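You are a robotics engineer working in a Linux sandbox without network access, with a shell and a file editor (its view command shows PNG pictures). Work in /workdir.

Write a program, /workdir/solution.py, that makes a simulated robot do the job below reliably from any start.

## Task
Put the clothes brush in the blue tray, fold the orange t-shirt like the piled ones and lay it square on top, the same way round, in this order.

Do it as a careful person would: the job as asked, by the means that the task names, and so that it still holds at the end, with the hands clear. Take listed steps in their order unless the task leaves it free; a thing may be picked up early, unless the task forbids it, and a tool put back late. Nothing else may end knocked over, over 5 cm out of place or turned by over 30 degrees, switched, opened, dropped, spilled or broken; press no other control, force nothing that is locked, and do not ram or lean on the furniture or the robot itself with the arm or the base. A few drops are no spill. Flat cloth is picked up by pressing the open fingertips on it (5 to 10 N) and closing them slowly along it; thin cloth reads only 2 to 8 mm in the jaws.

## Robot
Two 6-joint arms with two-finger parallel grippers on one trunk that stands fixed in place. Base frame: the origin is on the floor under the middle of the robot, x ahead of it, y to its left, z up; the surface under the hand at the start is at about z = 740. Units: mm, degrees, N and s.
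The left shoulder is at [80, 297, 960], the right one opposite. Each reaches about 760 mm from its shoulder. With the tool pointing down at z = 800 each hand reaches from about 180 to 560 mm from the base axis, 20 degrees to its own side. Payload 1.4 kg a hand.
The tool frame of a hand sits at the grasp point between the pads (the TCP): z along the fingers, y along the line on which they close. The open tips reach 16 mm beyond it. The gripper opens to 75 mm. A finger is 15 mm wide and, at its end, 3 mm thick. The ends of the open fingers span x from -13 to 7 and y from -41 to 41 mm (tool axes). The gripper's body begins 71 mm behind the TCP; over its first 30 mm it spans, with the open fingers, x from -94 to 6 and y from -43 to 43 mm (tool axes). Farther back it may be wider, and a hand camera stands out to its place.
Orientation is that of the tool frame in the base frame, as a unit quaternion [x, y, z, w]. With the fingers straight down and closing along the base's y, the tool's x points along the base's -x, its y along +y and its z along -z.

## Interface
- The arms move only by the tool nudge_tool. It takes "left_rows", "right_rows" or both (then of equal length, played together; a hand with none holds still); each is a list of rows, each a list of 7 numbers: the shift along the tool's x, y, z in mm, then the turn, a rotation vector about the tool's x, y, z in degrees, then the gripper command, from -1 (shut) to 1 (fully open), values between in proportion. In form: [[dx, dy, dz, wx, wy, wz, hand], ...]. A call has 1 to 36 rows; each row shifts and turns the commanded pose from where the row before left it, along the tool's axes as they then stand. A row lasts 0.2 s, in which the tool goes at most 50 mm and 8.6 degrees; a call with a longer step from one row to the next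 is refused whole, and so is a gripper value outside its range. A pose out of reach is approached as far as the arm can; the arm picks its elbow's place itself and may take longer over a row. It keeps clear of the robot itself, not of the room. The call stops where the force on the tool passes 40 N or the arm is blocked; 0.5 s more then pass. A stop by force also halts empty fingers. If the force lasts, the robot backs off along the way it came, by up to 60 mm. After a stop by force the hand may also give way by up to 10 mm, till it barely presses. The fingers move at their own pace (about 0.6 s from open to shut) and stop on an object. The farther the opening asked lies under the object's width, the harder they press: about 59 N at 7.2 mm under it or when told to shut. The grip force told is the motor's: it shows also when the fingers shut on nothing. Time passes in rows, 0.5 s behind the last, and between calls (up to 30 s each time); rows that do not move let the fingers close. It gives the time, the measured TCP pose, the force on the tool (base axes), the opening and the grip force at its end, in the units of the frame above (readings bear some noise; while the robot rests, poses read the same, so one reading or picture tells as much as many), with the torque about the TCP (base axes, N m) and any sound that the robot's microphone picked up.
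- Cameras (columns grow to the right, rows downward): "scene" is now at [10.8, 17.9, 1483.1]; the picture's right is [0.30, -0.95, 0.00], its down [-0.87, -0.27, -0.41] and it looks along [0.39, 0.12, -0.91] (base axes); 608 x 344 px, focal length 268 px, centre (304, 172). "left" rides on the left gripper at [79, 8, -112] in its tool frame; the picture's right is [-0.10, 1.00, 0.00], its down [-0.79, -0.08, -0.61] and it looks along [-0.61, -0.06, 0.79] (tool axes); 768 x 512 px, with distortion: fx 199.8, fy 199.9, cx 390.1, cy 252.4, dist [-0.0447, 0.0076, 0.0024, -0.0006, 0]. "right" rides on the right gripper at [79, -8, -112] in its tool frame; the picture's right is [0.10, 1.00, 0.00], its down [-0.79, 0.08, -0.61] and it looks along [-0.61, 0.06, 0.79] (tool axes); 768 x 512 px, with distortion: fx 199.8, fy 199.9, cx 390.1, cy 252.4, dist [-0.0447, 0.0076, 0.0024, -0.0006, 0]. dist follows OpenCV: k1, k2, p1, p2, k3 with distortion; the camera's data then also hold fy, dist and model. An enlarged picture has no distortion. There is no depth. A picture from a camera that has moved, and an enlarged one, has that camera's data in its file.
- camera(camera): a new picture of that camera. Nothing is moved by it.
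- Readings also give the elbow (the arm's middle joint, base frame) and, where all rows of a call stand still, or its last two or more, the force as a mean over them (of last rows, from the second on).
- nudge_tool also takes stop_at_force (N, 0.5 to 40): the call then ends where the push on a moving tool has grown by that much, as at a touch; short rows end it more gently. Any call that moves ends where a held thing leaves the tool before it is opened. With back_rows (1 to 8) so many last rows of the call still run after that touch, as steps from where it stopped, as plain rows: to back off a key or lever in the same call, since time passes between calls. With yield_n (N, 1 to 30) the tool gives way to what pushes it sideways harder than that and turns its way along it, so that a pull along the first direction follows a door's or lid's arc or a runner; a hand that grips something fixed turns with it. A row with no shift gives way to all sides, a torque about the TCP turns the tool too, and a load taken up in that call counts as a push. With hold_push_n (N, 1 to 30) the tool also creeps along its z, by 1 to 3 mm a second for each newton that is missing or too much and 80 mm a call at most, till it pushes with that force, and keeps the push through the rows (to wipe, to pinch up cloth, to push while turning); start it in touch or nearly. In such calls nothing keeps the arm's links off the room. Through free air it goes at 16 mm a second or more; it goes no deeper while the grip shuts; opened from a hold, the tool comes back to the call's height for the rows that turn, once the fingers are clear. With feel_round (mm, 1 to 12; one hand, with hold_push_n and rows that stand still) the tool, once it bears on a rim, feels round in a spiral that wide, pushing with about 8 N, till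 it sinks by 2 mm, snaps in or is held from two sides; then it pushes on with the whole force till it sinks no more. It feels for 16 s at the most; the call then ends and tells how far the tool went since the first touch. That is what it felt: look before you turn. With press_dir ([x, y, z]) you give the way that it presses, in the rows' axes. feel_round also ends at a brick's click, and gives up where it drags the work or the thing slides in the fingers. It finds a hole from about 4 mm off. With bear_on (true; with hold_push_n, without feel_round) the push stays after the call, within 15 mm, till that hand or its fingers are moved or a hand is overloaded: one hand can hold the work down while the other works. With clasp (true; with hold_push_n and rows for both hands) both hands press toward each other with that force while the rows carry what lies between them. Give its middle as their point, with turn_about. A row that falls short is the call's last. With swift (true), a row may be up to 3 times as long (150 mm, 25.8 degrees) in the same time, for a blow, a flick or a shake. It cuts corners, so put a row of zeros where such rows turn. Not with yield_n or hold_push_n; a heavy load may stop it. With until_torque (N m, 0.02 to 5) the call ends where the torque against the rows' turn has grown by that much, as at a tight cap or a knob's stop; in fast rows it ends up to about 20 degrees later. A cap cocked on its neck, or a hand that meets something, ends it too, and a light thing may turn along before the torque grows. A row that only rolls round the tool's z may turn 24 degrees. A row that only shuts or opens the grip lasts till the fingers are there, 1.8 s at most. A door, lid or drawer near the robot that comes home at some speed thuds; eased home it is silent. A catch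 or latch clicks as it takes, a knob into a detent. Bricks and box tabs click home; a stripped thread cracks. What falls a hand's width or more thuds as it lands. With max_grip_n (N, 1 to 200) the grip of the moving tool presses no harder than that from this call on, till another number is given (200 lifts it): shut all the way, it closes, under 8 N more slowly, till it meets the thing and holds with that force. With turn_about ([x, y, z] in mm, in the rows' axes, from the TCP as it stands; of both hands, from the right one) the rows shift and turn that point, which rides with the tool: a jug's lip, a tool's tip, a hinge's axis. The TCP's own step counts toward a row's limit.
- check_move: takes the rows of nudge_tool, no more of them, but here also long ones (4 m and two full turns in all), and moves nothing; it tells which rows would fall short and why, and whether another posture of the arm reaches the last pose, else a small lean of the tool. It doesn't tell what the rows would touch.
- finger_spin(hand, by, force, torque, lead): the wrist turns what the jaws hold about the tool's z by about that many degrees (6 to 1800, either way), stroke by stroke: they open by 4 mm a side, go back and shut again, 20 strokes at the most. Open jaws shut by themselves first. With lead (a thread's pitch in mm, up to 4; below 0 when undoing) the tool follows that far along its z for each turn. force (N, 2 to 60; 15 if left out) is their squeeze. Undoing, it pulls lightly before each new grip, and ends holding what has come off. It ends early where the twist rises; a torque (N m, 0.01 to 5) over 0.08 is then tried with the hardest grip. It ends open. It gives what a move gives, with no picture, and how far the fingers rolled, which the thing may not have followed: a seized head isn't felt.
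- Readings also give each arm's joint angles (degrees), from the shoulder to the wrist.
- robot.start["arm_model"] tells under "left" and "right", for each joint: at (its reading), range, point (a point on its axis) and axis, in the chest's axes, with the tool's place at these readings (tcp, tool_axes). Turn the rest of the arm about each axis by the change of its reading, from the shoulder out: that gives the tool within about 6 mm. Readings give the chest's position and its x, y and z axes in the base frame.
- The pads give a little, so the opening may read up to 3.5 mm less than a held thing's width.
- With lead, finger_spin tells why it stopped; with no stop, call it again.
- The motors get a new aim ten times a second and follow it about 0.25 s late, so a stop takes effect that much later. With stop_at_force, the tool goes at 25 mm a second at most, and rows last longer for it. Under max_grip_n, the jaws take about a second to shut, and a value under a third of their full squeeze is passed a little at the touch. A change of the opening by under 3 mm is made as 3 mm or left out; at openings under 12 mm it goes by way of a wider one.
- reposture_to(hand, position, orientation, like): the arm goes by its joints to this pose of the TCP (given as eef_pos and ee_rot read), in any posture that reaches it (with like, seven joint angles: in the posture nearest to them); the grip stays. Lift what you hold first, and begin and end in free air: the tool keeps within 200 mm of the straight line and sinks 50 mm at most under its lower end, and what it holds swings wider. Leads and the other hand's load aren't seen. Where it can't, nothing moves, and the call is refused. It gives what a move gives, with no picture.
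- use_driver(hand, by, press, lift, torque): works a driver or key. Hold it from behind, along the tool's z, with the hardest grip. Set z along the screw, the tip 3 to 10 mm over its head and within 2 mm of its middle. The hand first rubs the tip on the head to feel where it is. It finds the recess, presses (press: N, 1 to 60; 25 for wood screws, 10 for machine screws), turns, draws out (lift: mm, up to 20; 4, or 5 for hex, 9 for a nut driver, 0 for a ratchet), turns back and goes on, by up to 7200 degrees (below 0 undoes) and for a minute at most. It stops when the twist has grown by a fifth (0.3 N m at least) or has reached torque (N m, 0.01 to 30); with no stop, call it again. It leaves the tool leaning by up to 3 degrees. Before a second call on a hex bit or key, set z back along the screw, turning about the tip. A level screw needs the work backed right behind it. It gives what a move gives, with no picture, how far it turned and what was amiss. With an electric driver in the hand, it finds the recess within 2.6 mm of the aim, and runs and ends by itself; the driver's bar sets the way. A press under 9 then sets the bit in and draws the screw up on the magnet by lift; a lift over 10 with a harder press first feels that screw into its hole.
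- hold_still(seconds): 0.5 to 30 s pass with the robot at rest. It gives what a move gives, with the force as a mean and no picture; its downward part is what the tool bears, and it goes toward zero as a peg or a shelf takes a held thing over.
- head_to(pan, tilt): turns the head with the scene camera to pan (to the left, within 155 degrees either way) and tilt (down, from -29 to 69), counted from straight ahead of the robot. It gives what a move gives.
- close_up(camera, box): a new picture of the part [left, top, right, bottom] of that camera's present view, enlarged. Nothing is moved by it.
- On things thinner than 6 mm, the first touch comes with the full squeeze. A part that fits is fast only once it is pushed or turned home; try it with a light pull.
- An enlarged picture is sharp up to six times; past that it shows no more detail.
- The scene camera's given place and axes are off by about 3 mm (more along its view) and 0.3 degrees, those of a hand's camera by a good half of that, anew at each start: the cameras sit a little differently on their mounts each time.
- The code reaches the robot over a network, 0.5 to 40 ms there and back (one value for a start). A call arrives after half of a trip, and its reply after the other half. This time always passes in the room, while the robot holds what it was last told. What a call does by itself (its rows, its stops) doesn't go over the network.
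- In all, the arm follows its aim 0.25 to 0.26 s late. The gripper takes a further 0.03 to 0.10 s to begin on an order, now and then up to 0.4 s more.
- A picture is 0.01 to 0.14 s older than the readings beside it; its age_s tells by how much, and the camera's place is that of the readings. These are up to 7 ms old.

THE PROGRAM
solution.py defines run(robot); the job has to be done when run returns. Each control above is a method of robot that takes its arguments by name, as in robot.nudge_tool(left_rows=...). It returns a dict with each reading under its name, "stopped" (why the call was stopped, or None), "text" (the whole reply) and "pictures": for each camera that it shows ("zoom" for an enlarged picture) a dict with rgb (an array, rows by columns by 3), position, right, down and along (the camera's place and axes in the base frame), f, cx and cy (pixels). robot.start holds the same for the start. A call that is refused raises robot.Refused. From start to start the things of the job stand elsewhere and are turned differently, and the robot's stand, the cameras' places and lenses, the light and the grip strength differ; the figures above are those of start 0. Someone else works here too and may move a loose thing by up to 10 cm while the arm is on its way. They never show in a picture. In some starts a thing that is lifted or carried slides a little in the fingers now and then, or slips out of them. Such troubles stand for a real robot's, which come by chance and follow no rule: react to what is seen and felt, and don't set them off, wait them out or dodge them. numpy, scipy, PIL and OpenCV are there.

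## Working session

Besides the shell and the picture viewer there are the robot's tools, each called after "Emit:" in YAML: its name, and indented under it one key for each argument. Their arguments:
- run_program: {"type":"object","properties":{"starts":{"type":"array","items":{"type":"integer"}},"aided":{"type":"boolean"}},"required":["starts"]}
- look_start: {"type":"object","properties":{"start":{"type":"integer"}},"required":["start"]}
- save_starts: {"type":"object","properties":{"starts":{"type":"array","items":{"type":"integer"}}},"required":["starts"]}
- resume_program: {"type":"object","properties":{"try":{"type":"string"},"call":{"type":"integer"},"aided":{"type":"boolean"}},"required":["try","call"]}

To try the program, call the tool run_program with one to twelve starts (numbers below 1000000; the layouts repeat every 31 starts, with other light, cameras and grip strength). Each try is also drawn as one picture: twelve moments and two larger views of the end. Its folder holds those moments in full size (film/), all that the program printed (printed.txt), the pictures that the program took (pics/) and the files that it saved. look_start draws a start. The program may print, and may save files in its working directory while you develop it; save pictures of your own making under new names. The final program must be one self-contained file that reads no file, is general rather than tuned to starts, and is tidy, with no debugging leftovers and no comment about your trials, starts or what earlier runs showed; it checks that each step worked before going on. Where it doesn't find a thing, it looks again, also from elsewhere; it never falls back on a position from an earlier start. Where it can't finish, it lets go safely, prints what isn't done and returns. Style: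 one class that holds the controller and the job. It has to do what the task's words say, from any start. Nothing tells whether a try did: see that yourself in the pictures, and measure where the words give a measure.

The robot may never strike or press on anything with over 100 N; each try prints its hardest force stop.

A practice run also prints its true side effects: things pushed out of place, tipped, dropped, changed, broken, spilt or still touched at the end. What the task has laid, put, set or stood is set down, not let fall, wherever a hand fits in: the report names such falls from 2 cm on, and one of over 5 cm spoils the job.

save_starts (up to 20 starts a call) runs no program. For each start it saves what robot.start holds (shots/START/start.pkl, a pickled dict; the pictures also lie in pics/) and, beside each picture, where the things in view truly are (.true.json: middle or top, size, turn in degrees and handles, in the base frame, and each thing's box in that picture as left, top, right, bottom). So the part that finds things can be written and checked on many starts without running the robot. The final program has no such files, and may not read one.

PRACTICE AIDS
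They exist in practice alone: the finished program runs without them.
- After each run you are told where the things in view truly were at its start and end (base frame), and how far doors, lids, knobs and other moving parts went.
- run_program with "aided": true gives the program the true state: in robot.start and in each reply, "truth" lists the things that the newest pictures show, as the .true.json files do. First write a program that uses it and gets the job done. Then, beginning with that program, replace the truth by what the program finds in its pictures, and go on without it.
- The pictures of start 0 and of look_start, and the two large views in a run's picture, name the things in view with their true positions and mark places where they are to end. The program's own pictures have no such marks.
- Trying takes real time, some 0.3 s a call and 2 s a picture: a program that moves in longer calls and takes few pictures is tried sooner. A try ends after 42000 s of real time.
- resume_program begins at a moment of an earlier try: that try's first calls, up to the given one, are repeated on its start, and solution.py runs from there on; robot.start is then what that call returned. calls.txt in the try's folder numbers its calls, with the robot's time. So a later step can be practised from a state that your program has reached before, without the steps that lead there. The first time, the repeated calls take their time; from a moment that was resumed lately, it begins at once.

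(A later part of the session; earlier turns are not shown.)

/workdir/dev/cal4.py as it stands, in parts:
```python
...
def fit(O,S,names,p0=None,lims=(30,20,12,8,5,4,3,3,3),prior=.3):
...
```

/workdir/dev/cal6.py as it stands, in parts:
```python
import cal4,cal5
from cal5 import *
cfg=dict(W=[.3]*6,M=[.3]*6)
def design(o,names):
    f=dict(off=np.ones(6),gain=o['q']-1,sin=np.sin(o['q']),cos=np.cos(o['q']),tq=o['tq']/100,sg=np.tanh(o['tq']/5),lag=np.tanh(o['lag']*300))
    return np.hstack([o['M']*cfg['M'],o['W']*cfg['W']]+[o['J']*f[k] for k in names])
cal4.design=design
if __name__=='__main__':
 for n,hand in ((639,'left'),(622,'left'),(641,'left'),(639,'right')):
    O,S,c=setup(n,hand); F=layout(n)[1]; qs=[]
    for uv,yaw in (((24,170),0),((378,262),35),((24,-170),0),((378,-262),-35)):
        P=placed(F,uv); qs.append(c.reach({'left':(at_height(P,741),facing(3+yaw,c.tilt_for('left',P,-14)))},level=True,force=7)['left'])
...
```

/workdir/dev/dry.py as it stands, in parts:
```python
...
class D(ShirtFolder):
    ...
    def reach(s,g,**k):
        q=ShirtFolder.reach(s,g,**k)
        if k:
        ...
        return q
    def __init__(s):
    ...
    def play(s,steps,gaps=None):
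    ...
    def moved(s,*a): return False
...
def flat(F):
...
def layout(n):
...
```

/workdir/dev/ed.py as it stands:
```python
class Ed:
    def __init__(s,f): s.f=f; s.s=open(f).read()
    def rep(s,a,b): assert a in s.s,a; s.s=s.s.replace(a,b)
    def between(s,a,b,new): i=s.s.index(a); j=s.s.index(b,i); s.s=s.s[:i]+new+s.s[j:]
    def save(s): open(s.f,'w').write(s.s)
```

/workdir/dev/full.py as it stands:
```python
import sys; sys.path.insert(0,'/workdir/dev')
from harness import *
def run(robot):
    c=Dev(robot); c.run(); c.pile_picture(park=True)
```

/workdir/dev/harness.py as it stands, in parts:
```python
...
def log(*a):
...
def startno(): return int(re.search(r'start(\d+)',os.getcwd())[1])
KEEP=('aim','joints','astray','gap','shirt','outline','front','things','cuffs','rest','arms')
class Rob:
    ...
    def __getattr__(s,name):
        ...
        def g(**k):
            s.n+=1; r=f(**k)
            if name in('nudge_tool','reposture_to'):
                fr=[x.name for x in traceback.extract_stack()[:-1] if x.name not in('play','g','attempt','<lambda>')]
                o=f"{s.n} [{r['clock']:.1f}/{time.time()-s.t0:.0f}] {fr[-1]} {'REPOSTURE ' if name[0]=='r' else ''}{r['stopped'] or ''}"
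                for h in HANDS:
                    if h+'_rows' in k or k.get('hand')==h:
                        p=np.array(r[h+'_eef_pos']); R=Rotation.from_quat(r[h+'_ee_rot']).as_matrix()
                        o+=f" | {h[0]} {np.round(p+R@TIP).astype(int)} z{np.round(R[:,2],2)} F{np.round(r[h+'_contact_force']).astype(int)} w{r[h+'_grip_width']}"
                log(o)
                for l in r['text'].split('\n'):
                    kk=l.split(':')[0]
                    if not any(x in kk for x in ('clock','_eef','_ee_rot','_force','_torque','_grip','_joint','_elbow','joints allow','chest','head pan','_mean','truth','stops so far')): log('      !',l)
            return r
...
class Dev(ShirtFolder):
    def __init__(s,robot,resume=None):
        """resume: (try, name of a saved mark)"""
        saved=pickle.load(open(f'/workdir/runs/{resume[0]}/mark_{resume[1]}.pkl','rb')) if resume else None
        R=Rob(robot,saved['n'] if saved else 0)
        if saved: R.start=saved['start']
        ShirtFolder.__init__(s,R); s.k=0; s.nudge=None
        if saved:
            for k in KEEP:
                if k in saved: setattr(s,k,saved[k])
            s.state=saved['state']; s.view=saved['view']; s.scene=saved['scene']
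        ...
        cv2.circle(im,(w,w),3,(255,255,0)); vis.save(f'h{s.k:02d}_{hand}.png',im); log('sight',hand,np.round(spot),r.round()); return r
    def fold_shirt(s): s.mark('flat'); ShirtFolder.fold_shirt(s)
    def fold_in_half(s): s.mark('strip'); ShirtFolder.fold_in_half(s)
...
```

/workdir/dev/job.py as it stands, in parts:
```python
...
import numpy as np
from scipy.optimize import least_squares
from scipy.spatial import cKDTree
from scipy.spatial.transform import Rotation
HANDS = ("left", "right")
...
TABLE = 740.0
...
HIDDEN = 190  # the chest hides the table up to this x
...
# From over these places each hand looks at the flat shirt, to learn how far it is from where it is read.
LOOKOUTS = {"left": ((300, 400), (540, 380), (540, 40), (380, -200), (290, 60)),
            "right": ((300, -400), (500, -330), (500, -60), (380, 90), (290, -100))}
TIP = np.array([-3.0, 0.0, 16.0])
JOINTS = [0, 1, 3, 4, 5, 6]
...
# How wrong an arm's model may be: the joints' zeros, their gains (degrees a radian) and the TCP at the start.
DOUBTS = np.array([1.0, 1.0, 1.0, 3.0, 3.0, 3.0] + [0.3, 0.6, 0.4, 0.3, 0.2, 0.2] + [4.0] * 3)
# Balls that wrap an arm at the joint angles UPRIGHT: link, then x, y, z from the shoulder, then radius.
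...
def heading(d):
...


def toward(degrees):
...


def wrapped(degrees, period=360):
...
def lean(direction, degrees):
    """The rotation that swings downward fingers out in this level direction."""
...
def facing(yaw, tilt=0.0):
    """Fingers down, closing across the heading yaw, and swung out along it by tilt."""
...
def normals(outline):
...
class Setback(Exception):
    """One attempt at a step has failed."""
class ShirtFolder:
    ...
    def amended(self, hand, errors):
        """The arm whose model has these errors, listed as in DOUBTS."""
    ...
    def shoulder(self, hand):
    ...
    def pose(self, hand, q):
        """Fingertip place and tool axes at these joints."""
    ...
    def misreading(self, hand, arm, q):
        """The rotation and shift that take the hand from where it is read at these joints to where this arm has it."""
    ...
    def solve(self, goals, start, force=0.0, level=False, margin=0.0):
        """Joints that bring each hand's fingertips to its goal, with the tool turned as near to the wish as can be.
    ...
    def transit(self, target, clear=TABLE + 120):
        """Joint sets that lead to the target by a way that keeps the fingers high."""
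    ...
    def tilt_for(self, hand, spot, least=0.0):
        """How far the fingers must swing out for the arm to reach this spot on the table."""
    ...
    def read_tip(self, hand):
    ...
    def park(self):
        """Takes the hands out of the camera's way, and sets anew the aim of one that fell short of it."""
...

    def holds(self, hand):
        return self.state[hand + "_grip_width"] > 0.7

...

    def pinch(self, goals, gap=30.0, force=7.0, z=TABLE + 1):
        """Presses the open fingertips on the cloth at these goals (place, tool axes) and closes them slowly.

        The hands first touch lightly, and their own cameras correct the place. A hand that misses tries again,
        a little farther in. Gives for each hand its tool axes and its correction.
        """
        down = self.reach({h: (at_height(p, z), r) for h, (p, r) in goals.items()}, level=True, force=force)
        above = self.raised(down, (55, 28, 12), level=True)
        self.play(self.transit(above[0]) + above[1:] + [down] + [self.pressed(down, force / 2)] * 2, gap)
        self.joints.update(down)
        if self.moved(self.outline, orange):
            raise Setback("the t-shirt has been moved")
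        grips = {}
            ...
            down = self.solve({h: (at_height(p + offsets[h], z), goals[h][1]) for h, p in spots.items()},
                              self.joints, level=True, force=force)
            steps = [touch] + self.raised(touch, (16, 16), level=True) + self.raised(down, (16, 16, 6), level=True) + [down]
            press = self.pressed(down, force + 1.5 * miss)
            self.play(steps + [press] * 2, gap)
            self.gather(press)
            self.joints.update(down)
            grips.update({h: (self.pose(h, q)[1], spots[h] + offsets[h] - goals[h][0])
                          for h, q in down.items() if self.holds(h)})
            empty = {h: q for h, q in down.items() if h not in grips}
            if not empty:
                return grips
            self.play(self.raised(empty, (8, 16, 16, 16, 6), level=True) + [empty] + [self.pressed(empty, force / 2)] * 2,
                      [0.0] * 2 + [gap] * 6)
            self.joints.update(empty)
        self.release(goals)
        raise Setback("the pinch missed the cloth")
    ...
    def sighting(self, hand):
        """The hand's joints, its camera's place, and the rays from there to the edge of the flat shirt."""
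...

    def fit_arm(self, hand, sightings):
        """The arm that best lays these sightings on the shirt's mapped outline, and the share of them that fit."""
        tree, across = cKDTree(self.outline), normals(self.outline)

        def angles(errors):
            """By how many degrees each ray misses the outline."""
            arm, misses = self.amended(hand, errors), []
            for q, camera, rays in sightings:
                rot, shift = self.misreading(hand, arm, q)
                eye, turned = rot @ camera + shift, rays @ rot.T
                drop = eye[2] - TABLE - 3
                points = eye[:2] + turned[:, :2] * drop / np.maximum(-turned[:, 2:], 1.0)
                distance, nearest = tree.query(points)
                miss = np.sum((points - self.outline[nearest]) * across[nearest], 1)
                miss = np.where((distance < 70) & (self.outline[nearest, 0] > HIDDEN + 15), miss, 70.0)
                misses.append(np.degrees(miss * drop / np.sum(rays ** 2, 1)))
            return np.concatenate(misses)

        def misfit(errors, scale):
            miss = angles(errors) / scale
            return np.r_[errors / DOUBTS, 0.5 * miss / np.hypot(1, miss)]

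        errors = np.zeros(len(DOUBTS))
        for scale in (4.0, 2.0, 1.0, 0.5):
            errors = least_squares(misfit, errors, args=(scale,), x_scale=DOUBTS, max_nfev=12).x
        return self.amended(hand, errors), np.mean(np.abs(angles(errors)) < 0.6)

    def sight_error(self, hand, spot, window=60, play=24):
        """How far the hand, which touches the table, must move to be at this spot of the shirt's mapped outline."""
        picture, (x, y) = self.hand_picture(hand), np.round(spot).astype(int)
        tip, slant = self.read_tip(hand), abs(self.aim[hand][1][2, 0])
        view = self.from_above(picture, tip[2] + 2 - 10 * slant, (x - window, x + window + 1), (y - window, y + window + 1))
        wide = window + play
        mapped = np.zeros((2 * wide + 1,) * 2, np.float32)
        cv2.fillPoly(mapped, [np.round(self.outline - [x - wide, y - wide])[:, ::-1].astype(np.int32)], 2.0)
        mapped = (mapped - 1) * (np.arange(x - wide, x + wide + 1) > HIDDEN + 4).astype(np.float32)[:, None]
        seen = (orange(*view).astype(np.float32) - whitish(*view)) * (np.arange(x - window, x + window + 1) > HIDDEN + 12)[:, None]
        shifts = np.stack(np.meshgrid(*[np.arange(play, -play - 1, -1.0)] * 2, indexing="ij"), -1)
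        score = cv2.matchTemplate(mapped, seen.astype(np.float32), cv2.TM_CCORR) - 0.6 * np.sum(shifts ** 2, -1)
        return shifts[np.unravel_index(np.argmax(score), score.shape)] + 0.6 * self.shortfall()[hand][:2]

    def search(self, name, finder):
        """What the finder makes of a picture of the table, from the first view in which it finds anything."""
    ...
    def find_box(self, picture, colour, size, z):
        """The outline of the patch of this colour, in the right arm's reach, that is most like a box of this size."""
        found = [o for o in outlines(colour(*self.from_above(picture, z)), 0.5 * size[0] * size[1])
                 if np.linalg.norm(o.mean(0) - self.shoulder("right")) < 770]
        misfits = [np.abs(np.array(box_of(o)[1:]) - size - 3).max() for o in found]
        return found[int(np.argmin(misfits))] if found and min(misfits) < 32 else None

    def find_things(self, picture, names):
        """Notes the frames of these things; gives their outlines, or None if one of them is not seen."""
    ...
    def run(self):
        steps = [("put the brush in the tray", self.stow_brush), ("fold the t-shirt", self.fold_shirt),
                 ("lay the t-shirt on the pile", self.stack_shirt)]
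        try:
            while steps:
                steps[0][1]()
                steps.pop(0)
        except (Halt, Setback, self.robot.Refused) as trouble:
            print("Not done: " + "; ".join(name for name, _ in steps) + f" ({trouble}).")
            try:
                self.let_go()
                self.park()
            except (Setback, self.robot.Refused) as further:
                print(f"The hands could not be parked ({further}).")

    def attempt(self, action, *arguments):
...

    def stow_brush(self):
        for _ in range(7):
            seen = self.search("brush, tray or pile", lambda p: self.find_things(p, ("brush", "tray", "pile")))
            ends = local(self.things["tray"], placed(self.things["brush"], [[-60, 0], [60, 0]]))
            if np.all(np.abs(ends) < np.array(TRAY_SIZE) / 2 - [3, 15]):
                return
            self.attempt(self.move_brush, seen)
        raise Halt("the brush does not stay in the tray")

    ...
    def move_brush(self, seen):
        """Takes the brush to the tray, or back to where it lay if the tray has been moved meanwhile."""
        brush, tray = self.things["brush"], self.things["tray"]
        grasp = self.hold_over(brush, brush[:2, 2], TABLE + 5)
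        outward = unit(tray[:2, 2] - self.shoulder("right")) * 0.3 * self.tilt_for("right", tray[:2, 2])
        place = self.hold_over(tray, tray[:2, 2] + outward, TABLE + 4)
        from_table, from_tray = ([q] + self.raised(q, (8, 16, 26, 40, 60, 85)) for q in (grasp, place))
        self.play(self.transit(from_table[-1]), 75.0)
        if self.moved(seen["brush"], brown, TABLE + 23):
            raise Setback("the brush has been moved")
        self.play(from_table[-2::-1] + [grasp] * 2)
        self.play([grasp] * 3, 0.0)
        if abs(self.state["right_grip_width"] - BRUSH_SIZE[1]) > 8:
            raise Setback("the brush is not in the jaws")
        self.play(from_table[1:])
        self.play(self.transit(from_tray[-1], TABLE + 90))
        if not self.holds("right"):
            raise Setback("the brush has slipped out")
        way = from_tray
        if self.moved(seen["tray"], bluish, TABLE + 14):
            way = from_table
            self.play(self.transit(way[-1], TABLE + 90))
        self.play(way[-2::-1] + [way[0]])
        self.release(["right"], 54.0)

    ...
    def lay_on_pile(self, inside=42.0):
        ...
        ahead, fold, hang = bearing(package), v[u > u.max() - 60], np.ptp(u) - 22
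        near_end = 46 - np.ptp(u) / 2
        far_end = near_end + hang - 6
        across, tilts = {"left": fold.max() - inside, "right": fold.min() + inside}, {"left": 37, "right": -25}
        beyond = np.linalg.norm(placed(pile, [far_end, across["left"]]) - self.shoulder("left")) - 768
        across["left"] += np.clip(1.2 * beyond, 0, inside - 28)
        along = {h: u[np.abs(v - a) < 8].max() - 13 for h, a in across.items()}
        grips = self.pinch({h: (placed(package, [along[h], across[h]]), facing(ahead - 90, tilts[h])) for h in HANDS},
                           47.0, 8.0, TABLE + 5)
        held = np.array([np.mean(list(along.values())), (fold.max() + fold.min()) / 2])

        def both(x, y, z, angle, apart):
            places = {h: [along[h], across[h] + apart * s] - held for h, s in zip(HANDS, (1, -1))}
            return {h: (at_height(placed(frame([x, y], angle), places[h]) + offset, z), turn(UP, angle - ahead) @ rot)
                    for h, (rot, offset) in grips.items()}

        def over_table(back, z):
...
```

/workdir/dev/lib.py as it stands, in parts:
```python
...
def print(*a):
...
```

```bash
cd /workdir/dev; cat > e3.py <<'EOF'
from ed import Ed
e=Ed('job.py')
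e.rep("from scipy.optimize import least_squares\n","")
e.between("    def fit_arm(self","    def sight_error(self",'''    def fit_arm(self, hand, sightings):
        """The arm that best lays these sightings on the shirt's mapped outline, and the share of them that fit."""
        tree, across = cKDTree(self.outline), normals(self.outline)
        rays = np.vstack([rays for _, _, rays in sightings])
        degrees_per_mm = np.degrees(-rays[:, 2] / np.sum(rays ** 2, 1))

        def landing(errors):
            arm, points = self.amended(hand, errors * DOUBTS), []
            for q, camera, seen in sightings:
                rot, shift = self.misreading(hand, arm, q)
                eye, turned = rot @ camera + shift, seen @ rot.T
                points.append(eye[:2] + turned[:, :2] * (eye[2] - TABLE - 3) / np.maximum(-turned[:, 2:], 1.0))
            return np.vstack(points)

        errors, basis = np.zeros(len(DOUBTS)), np.eye(len(DOUBTS))
        for scale in np.geomspace(4.0, 0.3, 20):
            points = landing(errors)
            distance, nearest = tree.query(points)
            use = (distance < 70) & (self.outline[nearest, 0] > HIDDEN + 15)
            normal = across[nearest] * degrees_per_mm[:, None]
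            miss = np.sum((points - self.outline[nearest]) * normal, 1)[use]
            slope = np.array([np.sum((landing(errors + 0.01 * e) - points) * normal, 1)[use] / 0.01 for e in basis])
            weights = 0.25 * scale ** 2 / (scale ** 2 + miss ** 2) ** 2
            errors -= np.linalg.solve(slope * weights @ slope.T + basis, slope @ (weights * miss) + errors)
        return self.amended(hand, errors * DOUBTS), np.sum(np.abs(miss) < 0.6) / max(len(miss), 200)

''')
e.save()
EOF
python e3.py; python cal8.py | sed 's/, /,/g'
```

```text
639 left 0.88 off [ 0.9 -1.7  1.3  7.   0.5  6. ] gain [-0.3  1.3  0.  -0.2 -0.8 -0.2] err [[7,-13,1],[9,-17,-17],[7,11,-13],[2,18,-25],[-3,12,-12],[12,25,-31],[19,40,-22]]
    5 views: rms [5.3 4.1 3. ] max [10.2 17.   8.4 10.8  9.2 11.2 10.8  5.7] share [ 93  88  91  89  96  98 100  99] 0.3s
639 right 0.97 off [ 0.2 -0.7  0.3 -0.7 -0.3  4.7] gain [-0.3  0.5 -0.2 -0.7 -0.3  0.1] err [[2,-4,-1],[1,-3,-4],[8,-4,-1],[11,-3,0],[13,-6,-3]]
    5 views: rms [3.8 2.9 2.7] max [ 9.3  6.8  3.5  8.8  7.2  4.3  4.4 10.8] share [ 97 100  98 100 100 100  96  97] 0.3s
622 left 0.99 off [ 0.7 -0.5 -0.9 -1.6  2.4 -0. ] gain [ 0.1  0.7  0.3 -0.3 -0.1 -0. ] err [[0,7,2],[-2,9,8],[-7,-1,10],[-7,-1,9],[-1,5,4],[-13,2,15],[-12,-4,10]]
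    5 views: rms [3.3 1.6 4.7] max [ 3.8  7.8  8.5  7.5 10.4 12.9  3.2  9.3] share [100 100  99  99 100  98  98 100] 0.3s
622 right 1.0 off [ 0.2 -0.3 -0.5  1.7 -0.9 -1.9] gain [-0.2 -0.1 -0.3 -0.8 -0.1 -0. ] err [[0,-3,1],[-2,0,2],[-3,1,3],[0,8,3],[5,5,6]]
    5 views: rms [2.8 2.3 1.7] max [3.5 4.7 6.4 7.  5.8 1.9 2.2 4.6] share [100  99 100 100 100 100 100 100] 0.3s
641 left 0.98 off [ 1.2 -0.7 -0.3  2.5  3.9  1. ] gain [-0.6  0.8  0.1 -0.2 -0.3 -0.1] err [[0,2,0],[0,-10,-6],[-1,-3,-1],[-1,0,-13],[-1,1,-9],[5,-2,-14],[7,6,-10]]
    5 views: rms [2.6 2.4 3.3] max [6.  5.3 7.7 5.5 5.8 7.9 5.  4.1] share [100  98  99  96 100 100  98 100] 0.4s
641 right 0.93 off [ 0.7  0.  -0.7  1.5  0.1 -1.2] gain [-0.1  0.8  0.2 -0.3 -0.2  0.3] err [[5,-1,-4],[3,3,-8],[3,3,-6],[8,6,-3],[8,4,0]]
    5 views: rms [5.1 3.1 2. ] max [7.5 9.4 7.2 6.7 6.5 8.5 7.6 7.1] share [100 100  94 100 100 100 100  92] 0.4s
```

```bash
cd /workdir/dev; cat > e3.py <<'EOF'
from ed import Ed
e=Ed('job.py')
e.between('LOOKOUTS = {','\nTIP =','''LOOKOUTS = {"left": ((310, 400, 900), (540, 380, 900), (560, 40, 900), (420, -250, 980), (300, 40, 900)),
            "right": ((330, -330, 900), (520, -330, 1000), (520, -60, 900), (400, 100, 900), (300, -100, 900))}
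''')
e.rep("[0.3, 0.6, 0.4, 0.3, 0.2, 0.2]","[0.3, 0.9, 0.3, 0.3, 0.2, 0.2]")
e.rep('''        steps = [("put the brush in the tray", self.stow_brush), ("fold the t-shirt", self.fold_shirt),
                 ("lay the t-shirt on the pile", self.stack_shirt)]
        try:
''','''        steps = [("put the brush in the tray", self.stow_brush), ("fold the t-shirt", self.fold_shirt),
                 ("lay the t-shirt on the pile", self.stack_shirt)]
        try:
            self.search("tray or pile", lambda p: self.find_things(p, ("tray", "pile")))
            for hand in HANDS:
                self.attempt(self.calibrate, hand)
''')
e.rep('''    def stow_brush(self):''','''    def calibrate(self, hand):
        """Lets the hand look at the flat shirt from several places, and amends its arm's model by what it sees."""
        for _ in range(2):
            self.outline, sightings = self.search("t-shirt", self.find_shirt), []
            for place in np.array(LOOKOUTS[hand], float):
                out = heading(place[:2] - self.shoulder(hand))
                yaw = out + np.clip(wrapped(heading(self.outline.mean(0) - place[:2]) - out), -80, 80)
                joints = self.reach({hand: (place, lean(toward(out), self.tilt_for(hand, place[:2])) @ facing(yaw))})
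                self.play(self.transit(joints) + [joints] * 2)
                sightings.append(self.sighting(hand))
            arm, share = self.fit_arm(hand, sightings)
            if share > 0.75:
                self.arms[hand] = arm
                return

    def stow_brush(self):''')
e.rep("0.5 * size[0] * size[1])","0.2 * size[0] * size[1])")
e.rep('''        self.play(self.transit(from_table[-1]), 75.0)
        if self.moved(seen["brush"], brown, TABLE + 23):
            raise Setback("the brush has been moved")
        self.play(from_table[-2::-1] + [grasp] * 2)
''','''        self.play(self.transit(from_table[-1]) + from_table[-2:-3:-1] * 2, 75.0)
        if self.moved(seen["brush"], brown, TABLE + 23):
            raise Setback("the brush has been moved")
        self.play(from_table[-3::-1] + [grasp] * 2)
        if self.read_tip("right")[2] > TABLE + 22:
            raise Setback("a finger has landed on the brush")
''')
e.rep("from_table[-2:-3:-1] * 2","[from_table[-2]] * 2")
e.rep("(8, 16, 26, 40, 60, 85)","(8, 16, 24, 34, 48, 75)")
e.rep('''    def holds(self, hand):
        return self.state[hand + "_grip_width"] > 0.7''','''    def holds(self, hand, thickness=0.7):
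        return self.state[hand + "_grip_width"] > thickness''')
e.rep("def pinch(self, goals, gap=30.0, force=7.0, z=TABLE + 1):","def pinch(self, goals, gap=30.0, force=7.0, z=TABLE + 1, thickness=0.7):")
e.rep('''The hands first touch lightly, and their own cameras correct the place. A hand that misses tries again,
        a little farther in. Gives for each hand its tool axes and its correction.''','''The hands first touch lightly, and their own cameras correct the place. A hand that gets less than this
        thickness tries again, a little farther in. Gives for each hand its tool axes and its correction.''')
e.rep("for h, q in down.items() if self.holds(h)})","for h, q in down.items() if self.holds(h, thickness)})")
e.rep("47.0, 8.0, TABLE + 5)","47.0, 8.0, TABLE + 5, 3.4)")
e.save()
e=Ed('harness.py')
e.rep("'rest','arms')","'rest','arms','models')")
e.rep("p=np.array(r[h+'_eef_pos']); R=Rotation.from_quat(r[h+'_ee_rot']).as_matrix()\n                        o+=f\" | {h[0]} {np.round(p+R@TIP).astype(int)} z{np.round(R[:,2],2)} F","p,R=s.c.pose(h,np.radians(np.array(r[h+'_joint angles'])[JOINTS]))\n                        o+=f\" | {h[0]} {np.round(p).astype(int)} z{np.round(R[:,2],2)} F")
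e.rep("ShirtFolder.__init__(s,R); s.k=0;","ShirtFolder.__init__(s,R); R.c=s; s.k=0;")
e.rep("    def fold_shirt(s):","""    def fit_arm(s,h,S):
        a,sh=ShirtFolder.fit_arm(s,h,S); log('cal',h,round(sh,2),[len(x[2]) for x in S],np.degrees(a['offset']).round(1).tolist(),(a['tcp']-s.models[h]['tcp']).round().tolist()); pickle.dump((S,s.outline),open(f'sight_{h}.pkl','wb')); return a,sh
    def fold_shirt(s):""")
e.save()
EOF
python e3.py; cat > t11.py <<'EOF'
from dry import *
import sys
for n in map(int,sys.argv[1:]):
    c=D(); c.lim=(4,25,0,30); c.things,F=layout(n); print(n); c.search=lambda *a:(c.park(),flat(F))[1]; c.sighting=lambda h:0; c.fit_arm=lambda h,S:(c.models[h],1)
    for h in HANDS: c.name=h; c.calibrate(h)
    c.park(); print('  rows',c.rows)
EOF
python t11.py 0 2 12 18; cp full.py ../solution.py; grep -n "from_table\[" job.py
```

```text
0
  rows 150
2
  rows 170
12
  rows 143
18
  rows 166
781:        self.play(self.transit(from_table[-1]) + [from_table[-2]] * 2, 75.0)
784:        self.play(from_table[-3::-1] + [grasp] * 2)
790:        self.play(from_table[1:])
```

Emit:
run_program:
  starts: [639,622,641,629,636,638]

```text
start 639: the program ran to its end; ended at 231 s after 114 calls; force stops 0; side effects: none; picture: runs/047_start639/film.png
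truly, at the start (base frame, mm): clothes brush middle [316.0, -86.0, 757.0], turned -172.0 degrees; tee tray top [542.0, -168.0, 744.0], turned -74.0 degrees; orange t-shirt middle [454.0, 240.0, 742.0], its own corners (two of the hem, then the upper outer ends) [[204.0, 45.0, 742.0], [185.0, 409.0, 743.0], [567.0, 521.0, 743.0], [595.0, -27.0, 743.0]], the middle of its top edge [678.0, 252.0, 742.0], 100% lying open; folded club shirt middle [306.0, -269.0, 771.0], turned -87.0 degrees; folded club shirt middle [305.0, -276.0, 750.0], turned -90.0 degrees; blue tray middle [542.0, -168.0, 751.0], turned -74.0 degrees; paper tape roll middle [224.0, 560.0, 752.0], turned -90.0 degrees
truly, at the end (base frame, mm): clothes brush middle [542.0, -160.0, 761.0], turned 106.0 degrees; tee tray top [542.0, -168.0, 744.0], turned -74.0 degrees; orange t-shirt middle [487.0, 75.0, 747.0], its own corners (two of the hem, then the upper outer ends) [[253.0, 61.0, 752.0], [240.0, 95.0, 757.0], [597.0, 40.0, 758.0], [598.0, 124.0, 761.0]], the middle of its top edge [707.0, 70.0, 742.0], 51% lying open; remote middle [249.0, -620.0, 749.0], turned -10.0 degrees; paper tape roll middle [224.0, 560.0, 752.0], turned -90.0 degrees; preamp middle [389.0, -630.0, 751.0], turned -98.0 degrees; mailer left inner wall middle [306.0, -741.0, 741.0], turned to 0.0 degrees (shut 90.0, open 0.0); mailer left wall top middle [306.0, -775.0, 741.0], turned to 0.0 degrees (shut 90.0, open 0.0); mailer left outer wall middle [306.0, -810.0, 741.0], turned to -0.0 degrees (shut 90.0, open 0.0); folded club shirt middle [306.0, -269.0, 771.0], turned -87.0 degrees; mailer left back ear middle [395.0, -819.0, 741.0], turned to 0.0 degrees (shut 90.0, open 0.0); mailer left front ear middle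 [217.0, -819.0, 741.0], turned to -0.0 degrees (shut 90.0, open 0.0); folded club shirt middle [305.0, -276.0, 750.0], turned -90.0 degrees; badge carton middle [614.0, -420.0, 770.0], turned -90.0 degrees; mailer left lid wing middle [486.0, -830.0, 741.0], turned to 0.0 degrees (shut 90.0, open 0.0); mailer middle [306.0, -940.0, 741.0], turned -90.0 degrees
truly, parts that move: mailer left inner wall turns from 90 (shut) to 0 (open) degrees: 0 at the start, 0 to 0 on the way, 0 at the end; mailer left wall top turns from 90 (shut) to 0 (open) degrees: 0 at the start, 0 to 0 on the way, 0 at the end; mailer left outer wall turns from 90 (shut) to 0 (open) degrees: -0 at the start, -0 to -0 on the way, -0 at the end; mailer left front ear turns from 90 (shut) to 0 (open) degrees: -0 at the start, -0 to -0 on the way, -0 at the end; mailer left back ear turns from 90 (shut) to 0 (open) degrees: 0 at the start, 0 to 0 on the way, 0 at the end; mailer left lid wing turns from 90 (shut) to 0 (open) degrees: 0 at the start, 0 to 0 on the way, 0 at the end; mailer back wall turns from 90 (shut) to 0 (open) degrees: -0 at the start, -0 to -0 on the way, -0 at the end; mailer front wall turns from 90 (shut) to 0 (open) degrees: 0 at the start, 0 to 0 on the way, 0 at the end
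Not done: fold the t-shirt; lay the t-shirt on the pile (the t-shirt does not fold in half).

start 622: the program ran to its end; ended at 278 s after 119 calls; force stops 0; side effects: none; picture: runs/047_start622/film.png
truly, at the start (base frame, mm): clothes brush middle [413.0, -230.0, 757.0], turned -29.0 degrees; tee tray top [602.0, -343.0, 744.0], turned -57.0 degrees; orange t-shirt middle [454.0, 90.0, 742.0], its own corners (two of the hem, then the upper outer ends) [[204.0, -105.0, 742.0], [185.0, 259.0, 743.0], [567.0, 371.0, 743.0], [595.0, -177.0, 743.0]], the middle of its top edge [678.0, 102.0, 742.0], 100% lying open; folded club shirt middle [304.0, -424.0, 771.0], turned -90.0 degrees; folded club shirt middle [301.0, -433.0, 750.0], turned -92.0 degrees; remote middle [249.0, -770.0, 749.0], turned -10.0 degrees; preamp middle [389.0, -780.0, 751.0], turned -98.0 degrees; paper tape roll middle [224.0, 410.0, 752.0], turned -90.0 degrees
truly, at the end (base frame, mm): clothes brush middle [603.0, -333.0, 761.0], turned -61.0 degrees; tee tray top [602.0, -343.0, 744.0], turned -57.0 degrees; orange t-shirt middle [296.0, -433.0, 791.0], its own corners (two of the hem, then the upper outer ends) [[427.0, -316.0, 775.0], [416.0, -534.0, 779.0], [343.0, -403.0, 794.0], [326.0, -475.0, 787.0]], the middle of its top edge [417.0, -448.0, 786.0], 30% lying open; folded club shirt middle [304.0, -424.0, 771.0], turned -90.0 degrees; folded club shirt middle [301.0, -433.0, 750.0], turned -92.0 degrees; paper tape roll middle [224.0, 410.0, 752.0], turned -90.0 degrees; remote middle [249.0, -770.0, 749.0], turned -10.0 degrees; preamp middle [389.0, -780.0, 751.0], turned -98.0 degrees; badge carton middle [614.0, -570.0, 770.0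], turned -90.0 degrees; mailer left inner wall middle [306.0, -891.0, 741.0], turned to 0.0 degrees (shut 90.0, open 0.0); blue tray middle [602.0, -343.0, 751.0], turned -57.0 degrees; mailer left wall top middle [306.0, -925.0, 741.0], turned to 0.0 degrees (shut 90.0, open 0.0)
truly, parts that move: mailer left inner wall turns from 90 (shut) to 0 (open) degrees: 0 at the start, 0 to 0 on the way, 0 at the end; mailer left wall top turns from 90 (shut) to 0 (open) degrees: 0 at the start, 0 to 0 on the way, 0 at the end; room door lever turns from 0 (shut) to 40 (open) degrees: -0 at the start, -0 to -0 on the way, -0 at the end

start 641: the program ran to its end; ended at 256 s after 115 calls; force stops 0; side effects: none; picture: runs/047_start641/film.png
truly, at the start (base frame, mm): clothes brush middle [333.0, -129.0, 757.0], turned -9.0 degrees; tee tray top [589.0, -308.0, 744.0], turned -95.0 degrees; orange t-shirt middle [504.0, 190.0, 742.0], its own corners (two of the hem, then the upper outer ends) [[254.0, -5.0, 742.0], [235.0, 359.0, 743.0], [617.0, 471.0, 743.0], [645.0, -77.0, 743.0]], the middle of its top edge [728.0, 202.0, 742.0], 100% lying open; folded club shirt middle [370.0, -341.0, 771.0], turned -94.0 degrees; folded club shirt middle [367.0, -352.0, 750.0], turned -97.0 degrees; blue tray middle [589.0, -308.0, 751.0], turned -95.0 degrees; paper tape roll middle [274.0, 510.0, 752.0], turned -90.0 degrees
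truly, at the end (base frame, mm): clothes brush middle [592.0, -315.0, 761.0], turned 85.0 degrees; tee tray top [589.0, -308.0, 744.0], turned -95.0 degrees; orange t-shirt middle [356.0, -344.0, 793.0], its own corners (two of the hem, then the upper outer ends) [[473.0, -282.0, 788.0], [473.0, -397.0, 789.0], [403.0, -311.0, 800.0], [395.0, -357.0, 793.0]], the middle of its top edge [479.0, -364.0, 785.0], 30% lying open; paper tape roll middle [274.0, 510.0, 752.0], turned -90.0 degrees; remote middle [299.0, -670.0, 749.0], turned -10.0 degrees; preamp middle [439.0, -680.0, 751.0], turned -98.0 degrees; folded club shirt middle [370.0, -341.0, 771.0], turned -94.0 degrees; folded club shirt middle [367.0, -352.0, 750.0], turned -97.0 degrees; mailer left inner wall middle [356.0, -791.0, 741.0], turned to 0.0 degrees (shut 90.0, open 0.0); mailer left wall top middle [356.0, -825.0, 741.0], turned to 0.0 degrees (shut 90.0, open 0.0); mailer left outer wall middle [356.0, -860.0, 741.0], turned to -0.0 degrees (shut 90.0, open 0.0); mailer left front ear middle [267.0, -869.0, 741.0], turned to -0.0 degrees (shut 90.0, open 0.0); mailer left back ear middle [445.0, -869.0, 741.0], turned to 0.0 degrees (shut 90.0, open 0.0); badge carton middle [664.0, -470.0, 770.0], turned -90.0 degrees; blue tray middle [589.0, -308.0, 751.0], turned -95.0 degrees
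truly, parts that move: mailer left inner wall turns from 90 (shut) to 0 (open) degrees: 0 at the start, 0 to 0 on the way, 0 at the end; mailer left outer wall turns from 90 (shut) to 0 (open) degrees: -0 at the start, -0 to -0 on the way, -0 at the end; mailer left front ear turns from 90 (shut) to 0 (open) degrees: -0 at the start, -0 to -0 on the way, -0 at the end; mailer left back ear turns from 90 (shut) to 0 (open) degrees: 0 at the start, 0 to 0 on the way, 0 at the end; mailer left lid wing turns from 90 (shut) to 0 (open) degrees: 0 at the start, 0 to 0 on the way, 0 at the end; mailer left wall top turns from 90 (shut) to 0 (open) degrees: 0 at the start, 0 to 0 on the way, 0 at the end

start 629: the program ran to its end; ended at 287 s after 120 calls; force stops 0; side effects: none; picture: runs/047_start629/film.png
truly, at the start (base frame, mm): clothes brush middle [415.0, -200.0, 757.0], turned -17.0 degrees; tee tray top [617.0, -274.0, 744.0], turned -105.0 degrees; orange t-shirt middle [454.0, 140.0, 742.0], its own corners (two of the hem, then the upper outer ends) [[204.0, -55.0, 742.0], [185.0, 309.0, 743.0], [567.0, 421.0, 743.0], [595.0, -127.0, 743.0]], the middle of its top edge [678.0, 152.0, 742.0], 100% lying open; folded club shirt middle [307.0, -395.0, 771.0], turned -88.0 degrees; folded club shirt middle [306.0, -402.0, 750.0], turned -90.0 degrees; blue tray middle [617.0, -274.0, 751.0], turned -105.0 degrees; paper tape roll middle [224.0, 460.0, 752.0], turned -90.0 degrees
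truly, at the end (base frame, mm): clothes brush middle [625.0, -269.0, 761.0], turned -106.0 degrees; tee tray top [617.0, -274.0, 744.0], turned -105.0 degrees; orange t-shirt middle [294.0, -397.0, 793.0], its own corners (two of the hem, then the upper outer ends) [[414.0, -294.0, 786.0], [420.0, -455.0, 787.0], [335.0, -360.0, 791.0], [335.0, -433.0, 790.0]], the middle of its top edge [414.0, -396.0, 786.0], 29% lying open; folded club shirt middle [307.0, -395.0, 771.0], turned -88.0 degrees; paper tape roll middle [224.0, 460.0, 752.0], turned -90.0 degrees; folded club shirt middle [306.0, -402.0, 750.0], turned -90.0 degrees; remote middle [249.0, -720.0, 749.0], turned -10.0 degrees; preamp middle [389.0, -730.0, 751.0], turned -98.0 degrees; mailer left inner wall middle [306.0, -841.0, 741.0], turned to 0.0 degrees (shut 90.0, open 0.0); badge carton middle [614.0, -520.0, 770.0], turned -90.0 degrees; mailer left wall top middle [306.0, -875.0, 741.0], turned to 0.0 degrees (shut 90.0, open 0.0); mailer left outer wall middle [306.0, -910.0, 741.0], turned to -0.0 degrees (shut 90.0, open 0.0); mailer left front ear middle [217.0, -919.0, 741.0], turned to -0.0 degrees (shut 90.0, open 0.0); mailer left back ear middle [395.0, -919.0, 741.0], turned to 0.0 degrees (shut 90.0, open 0.0)
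truly, parts that move: mailer left inner wall turns from 90 (shut) to 0 (open) degrees: 0 at the start, 0 to 0 on the way, 0 at the end; mailer left outer wall turns from 90 (shut) to 0 (open) degrees: -0 at the start, -0 to -0 on the way, -0 at the end; mailer left front ear turns from 90 (shut) to 0 (open) degrees: -0 at the start, -0 to -0 on the way, -0 at the end; mailer left back ear turns from 90 (shut) to 0 (open) degrees: 0 at the start, 0 to 0 on the way, 0 at the end; room door lever turns from 0 (shut) to 40 (open) degrees: -0 at the start, -0 to -0 on the way, -0 at the end; mailer left wall top turns from 90 (shut) to 0 (open) degrees: 0 at the start, 0 to 0 on the way, 0 at the end

start 636: the program ran to its end; ended at 299 s after 119 calls; force stops 0; side effects: none; picture: runs/047_start636/film.png
truly, at the start (base frame, mm): clothes brush middle [456.0, -222.0, 757.0], turned -4.0 degrees; tee tray top [609.0, -375.0, 744.0], turned -94.0 degrees; orange t-shirt middle [494.0, 74.0, 742.0], its own corners (two of the hem, then the upper outer ends) [[246.0, -124.0, 742.0], [223.0, 240.0, 743.0], [604.0, 356.0, 743.0], [638.0, -192.0, 743.0]], the middle of its top edge [718.0, 88.0, 742.0], 100% lying open; folded club shirt middle [366.0, -425.0, 771.0], turned -89.0 degrees; folded club shirt middle [364.0, -433.0, 750.0], turned -91.0 degrees; paper tape roll middle [274.0, 410.0, 752.0], turned -90.0 degrees; blue tray middle [609.0, -375.0, 751.0], turned -94.0 degrees
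truly, at the end (base frame, mm): clothes brush middle [609.0, -380.0, 761.0], turned 87.0 degrees; tee tray top [609.0, -375.0, 744.0], turned -94.0 degrees; orange t-shirt middle [354.0, -430.0, 796.0], its own corners (two of the hem, then the upper outer ends) [[466.0, -363.0, 787.0], [467.0, -459.0, 786.0], [400.0, -392.0, 798.0], [419.0, -456.0, 807.0]], the middle of its top edge [470.0, -436.0, 783.0], 27% lying open; folded club shirt middle [366.0, -425.0, 771.0], turned -89.0 degrees; folded club shirt middle [364.0, -433.0, 750.0], turned -91.0 degrees; paper tape roll middle [274.0, 410.0, 752.0], turned -90.0 degrees; remote middle [299.0, -770.0, 749.0], turned -10.0 degrees; preamp middle [439.0, -780.0, 751.0], turned -98.0 degrees; mailer left inner wall middle [356.0, -891.0, 741.0], turned to 0.0 degrees (shut 90.0, open 0.0); badge carton middle [664.0, -570.0, 770.0], turned -90.0 degrees; blue tray middle [609.0, -375.0, 751.0], turned -94.0 degrees; mailer left wall top middle [356.0, -925.0, 741.0], turned to 0.0 degrees (shut 90.0, open 0.0)
truly, parts that move: mailer left inner wall turns from 90 (shut) to 0 (open) degrees: 0 at the start, 0 to 0 on the way, 0 at the end; mailer left wall top turns from 90 (shut) to 0 (open) degrees: 0 at the start, 0 to 0 on the way, 0 at the end; room door lever turns from 0 (shut) to 40 (open) degrees: -0 at the start, -0 to -0 on the way, -0 at the end

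start 638: the program ran to its end; ended at 291 s after 119 calls; force stops 0; side effects: none; picture: runs/047_start638/film.png
truly, at the start (base frame, mm): clothes brush middle [426.0, -173.0, 757.0], turned -28.0 degrees; tee tray top [612.0, -322.0, 744.0], turned -96.0 degrees; orange t-shirt middle [500.0, 72.0, 742.0], its own corners (two of the hem, then the upper outer ends) [[252.0, -126.0, 742.0], [229.0, 238.0, 743.0], [609.0, 354.0, 743.0], [644.0, -193.0, 743.0]], the middle of its top edge [724.0, 86.0, 742.0], 100% lying open; folded club shirt middle [356.0, -413.0, 771.0], turned -88.0 degrees; folded club shirt middle [355.0, -420.0, 750.0], turned -90.0 degrees; blue tray middle [612.0, -322.0, 751.0], turned -96.0 degrees; paper tape roll middle [274.0, 410.0, 752.0], turned -90.0 degrees
truly, at the end (base frame, mm): clothes brush middle [624.0, -314.0, 761.0], turned -98.0 degrees; tee tray top [612.0, -322.0, 744.0], turned -96.0 degrees; orange t-shirt middle [346.0, -420.0, 792.0], its own corners (two of the hem, then the upper outer ends) [[466.0, -294.0, 780.0], [464.0, -464.0, 786.0], [383.0, -381.0, 791.0], [390.0, -460.0, 793.0]], the middle of its top edge [468.0, -436.0, 785.0], 31% lying open; folded club shirt middle [356.0, -413.0, 771.0], turned -88.0 degrees; folded club shirt middle [355.0, -420.0, 750.0], turned -90.0 degrees; paper tape roll middle [274.0, 410.0, 752.0], turned -90.0 degrees; remote middle [299.0, -770.0, 749.0], turned -10.0 degrees; preamp middle [439.0, -780.0, 751.0], turned -98.0 degrees; mailer left inner wall middle [356.0, -891.0, 741.0], turned to 0.0 degrees (shut 90.0, open 0.0); badge carton middle [664.0, -570.0, 770.0], turned -90.0 degrees; mailer left wall top middle [356.0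, -925.0, 741.0], turned to 0.0 degrees (shut 90.0, open 0.0); blue tray middle [612.0, -322.0, 751.0], turned -96.0 degrees
truly, parts that move: mailer left inner wall turns from 90 (shut) to 0 (open) degrees: 0 at the start, 0 to 0 on the way, 0 at the end; room door lever turns from 0 (shut) to 40 (open) degrees: -0 at the start, -0 to -0 on the way, -0 at the end; mailer left wall top turns from 90 (shut) to 0 (open) degrees: 0 at the start, 0 to 0 on the way, 0 at the end
```

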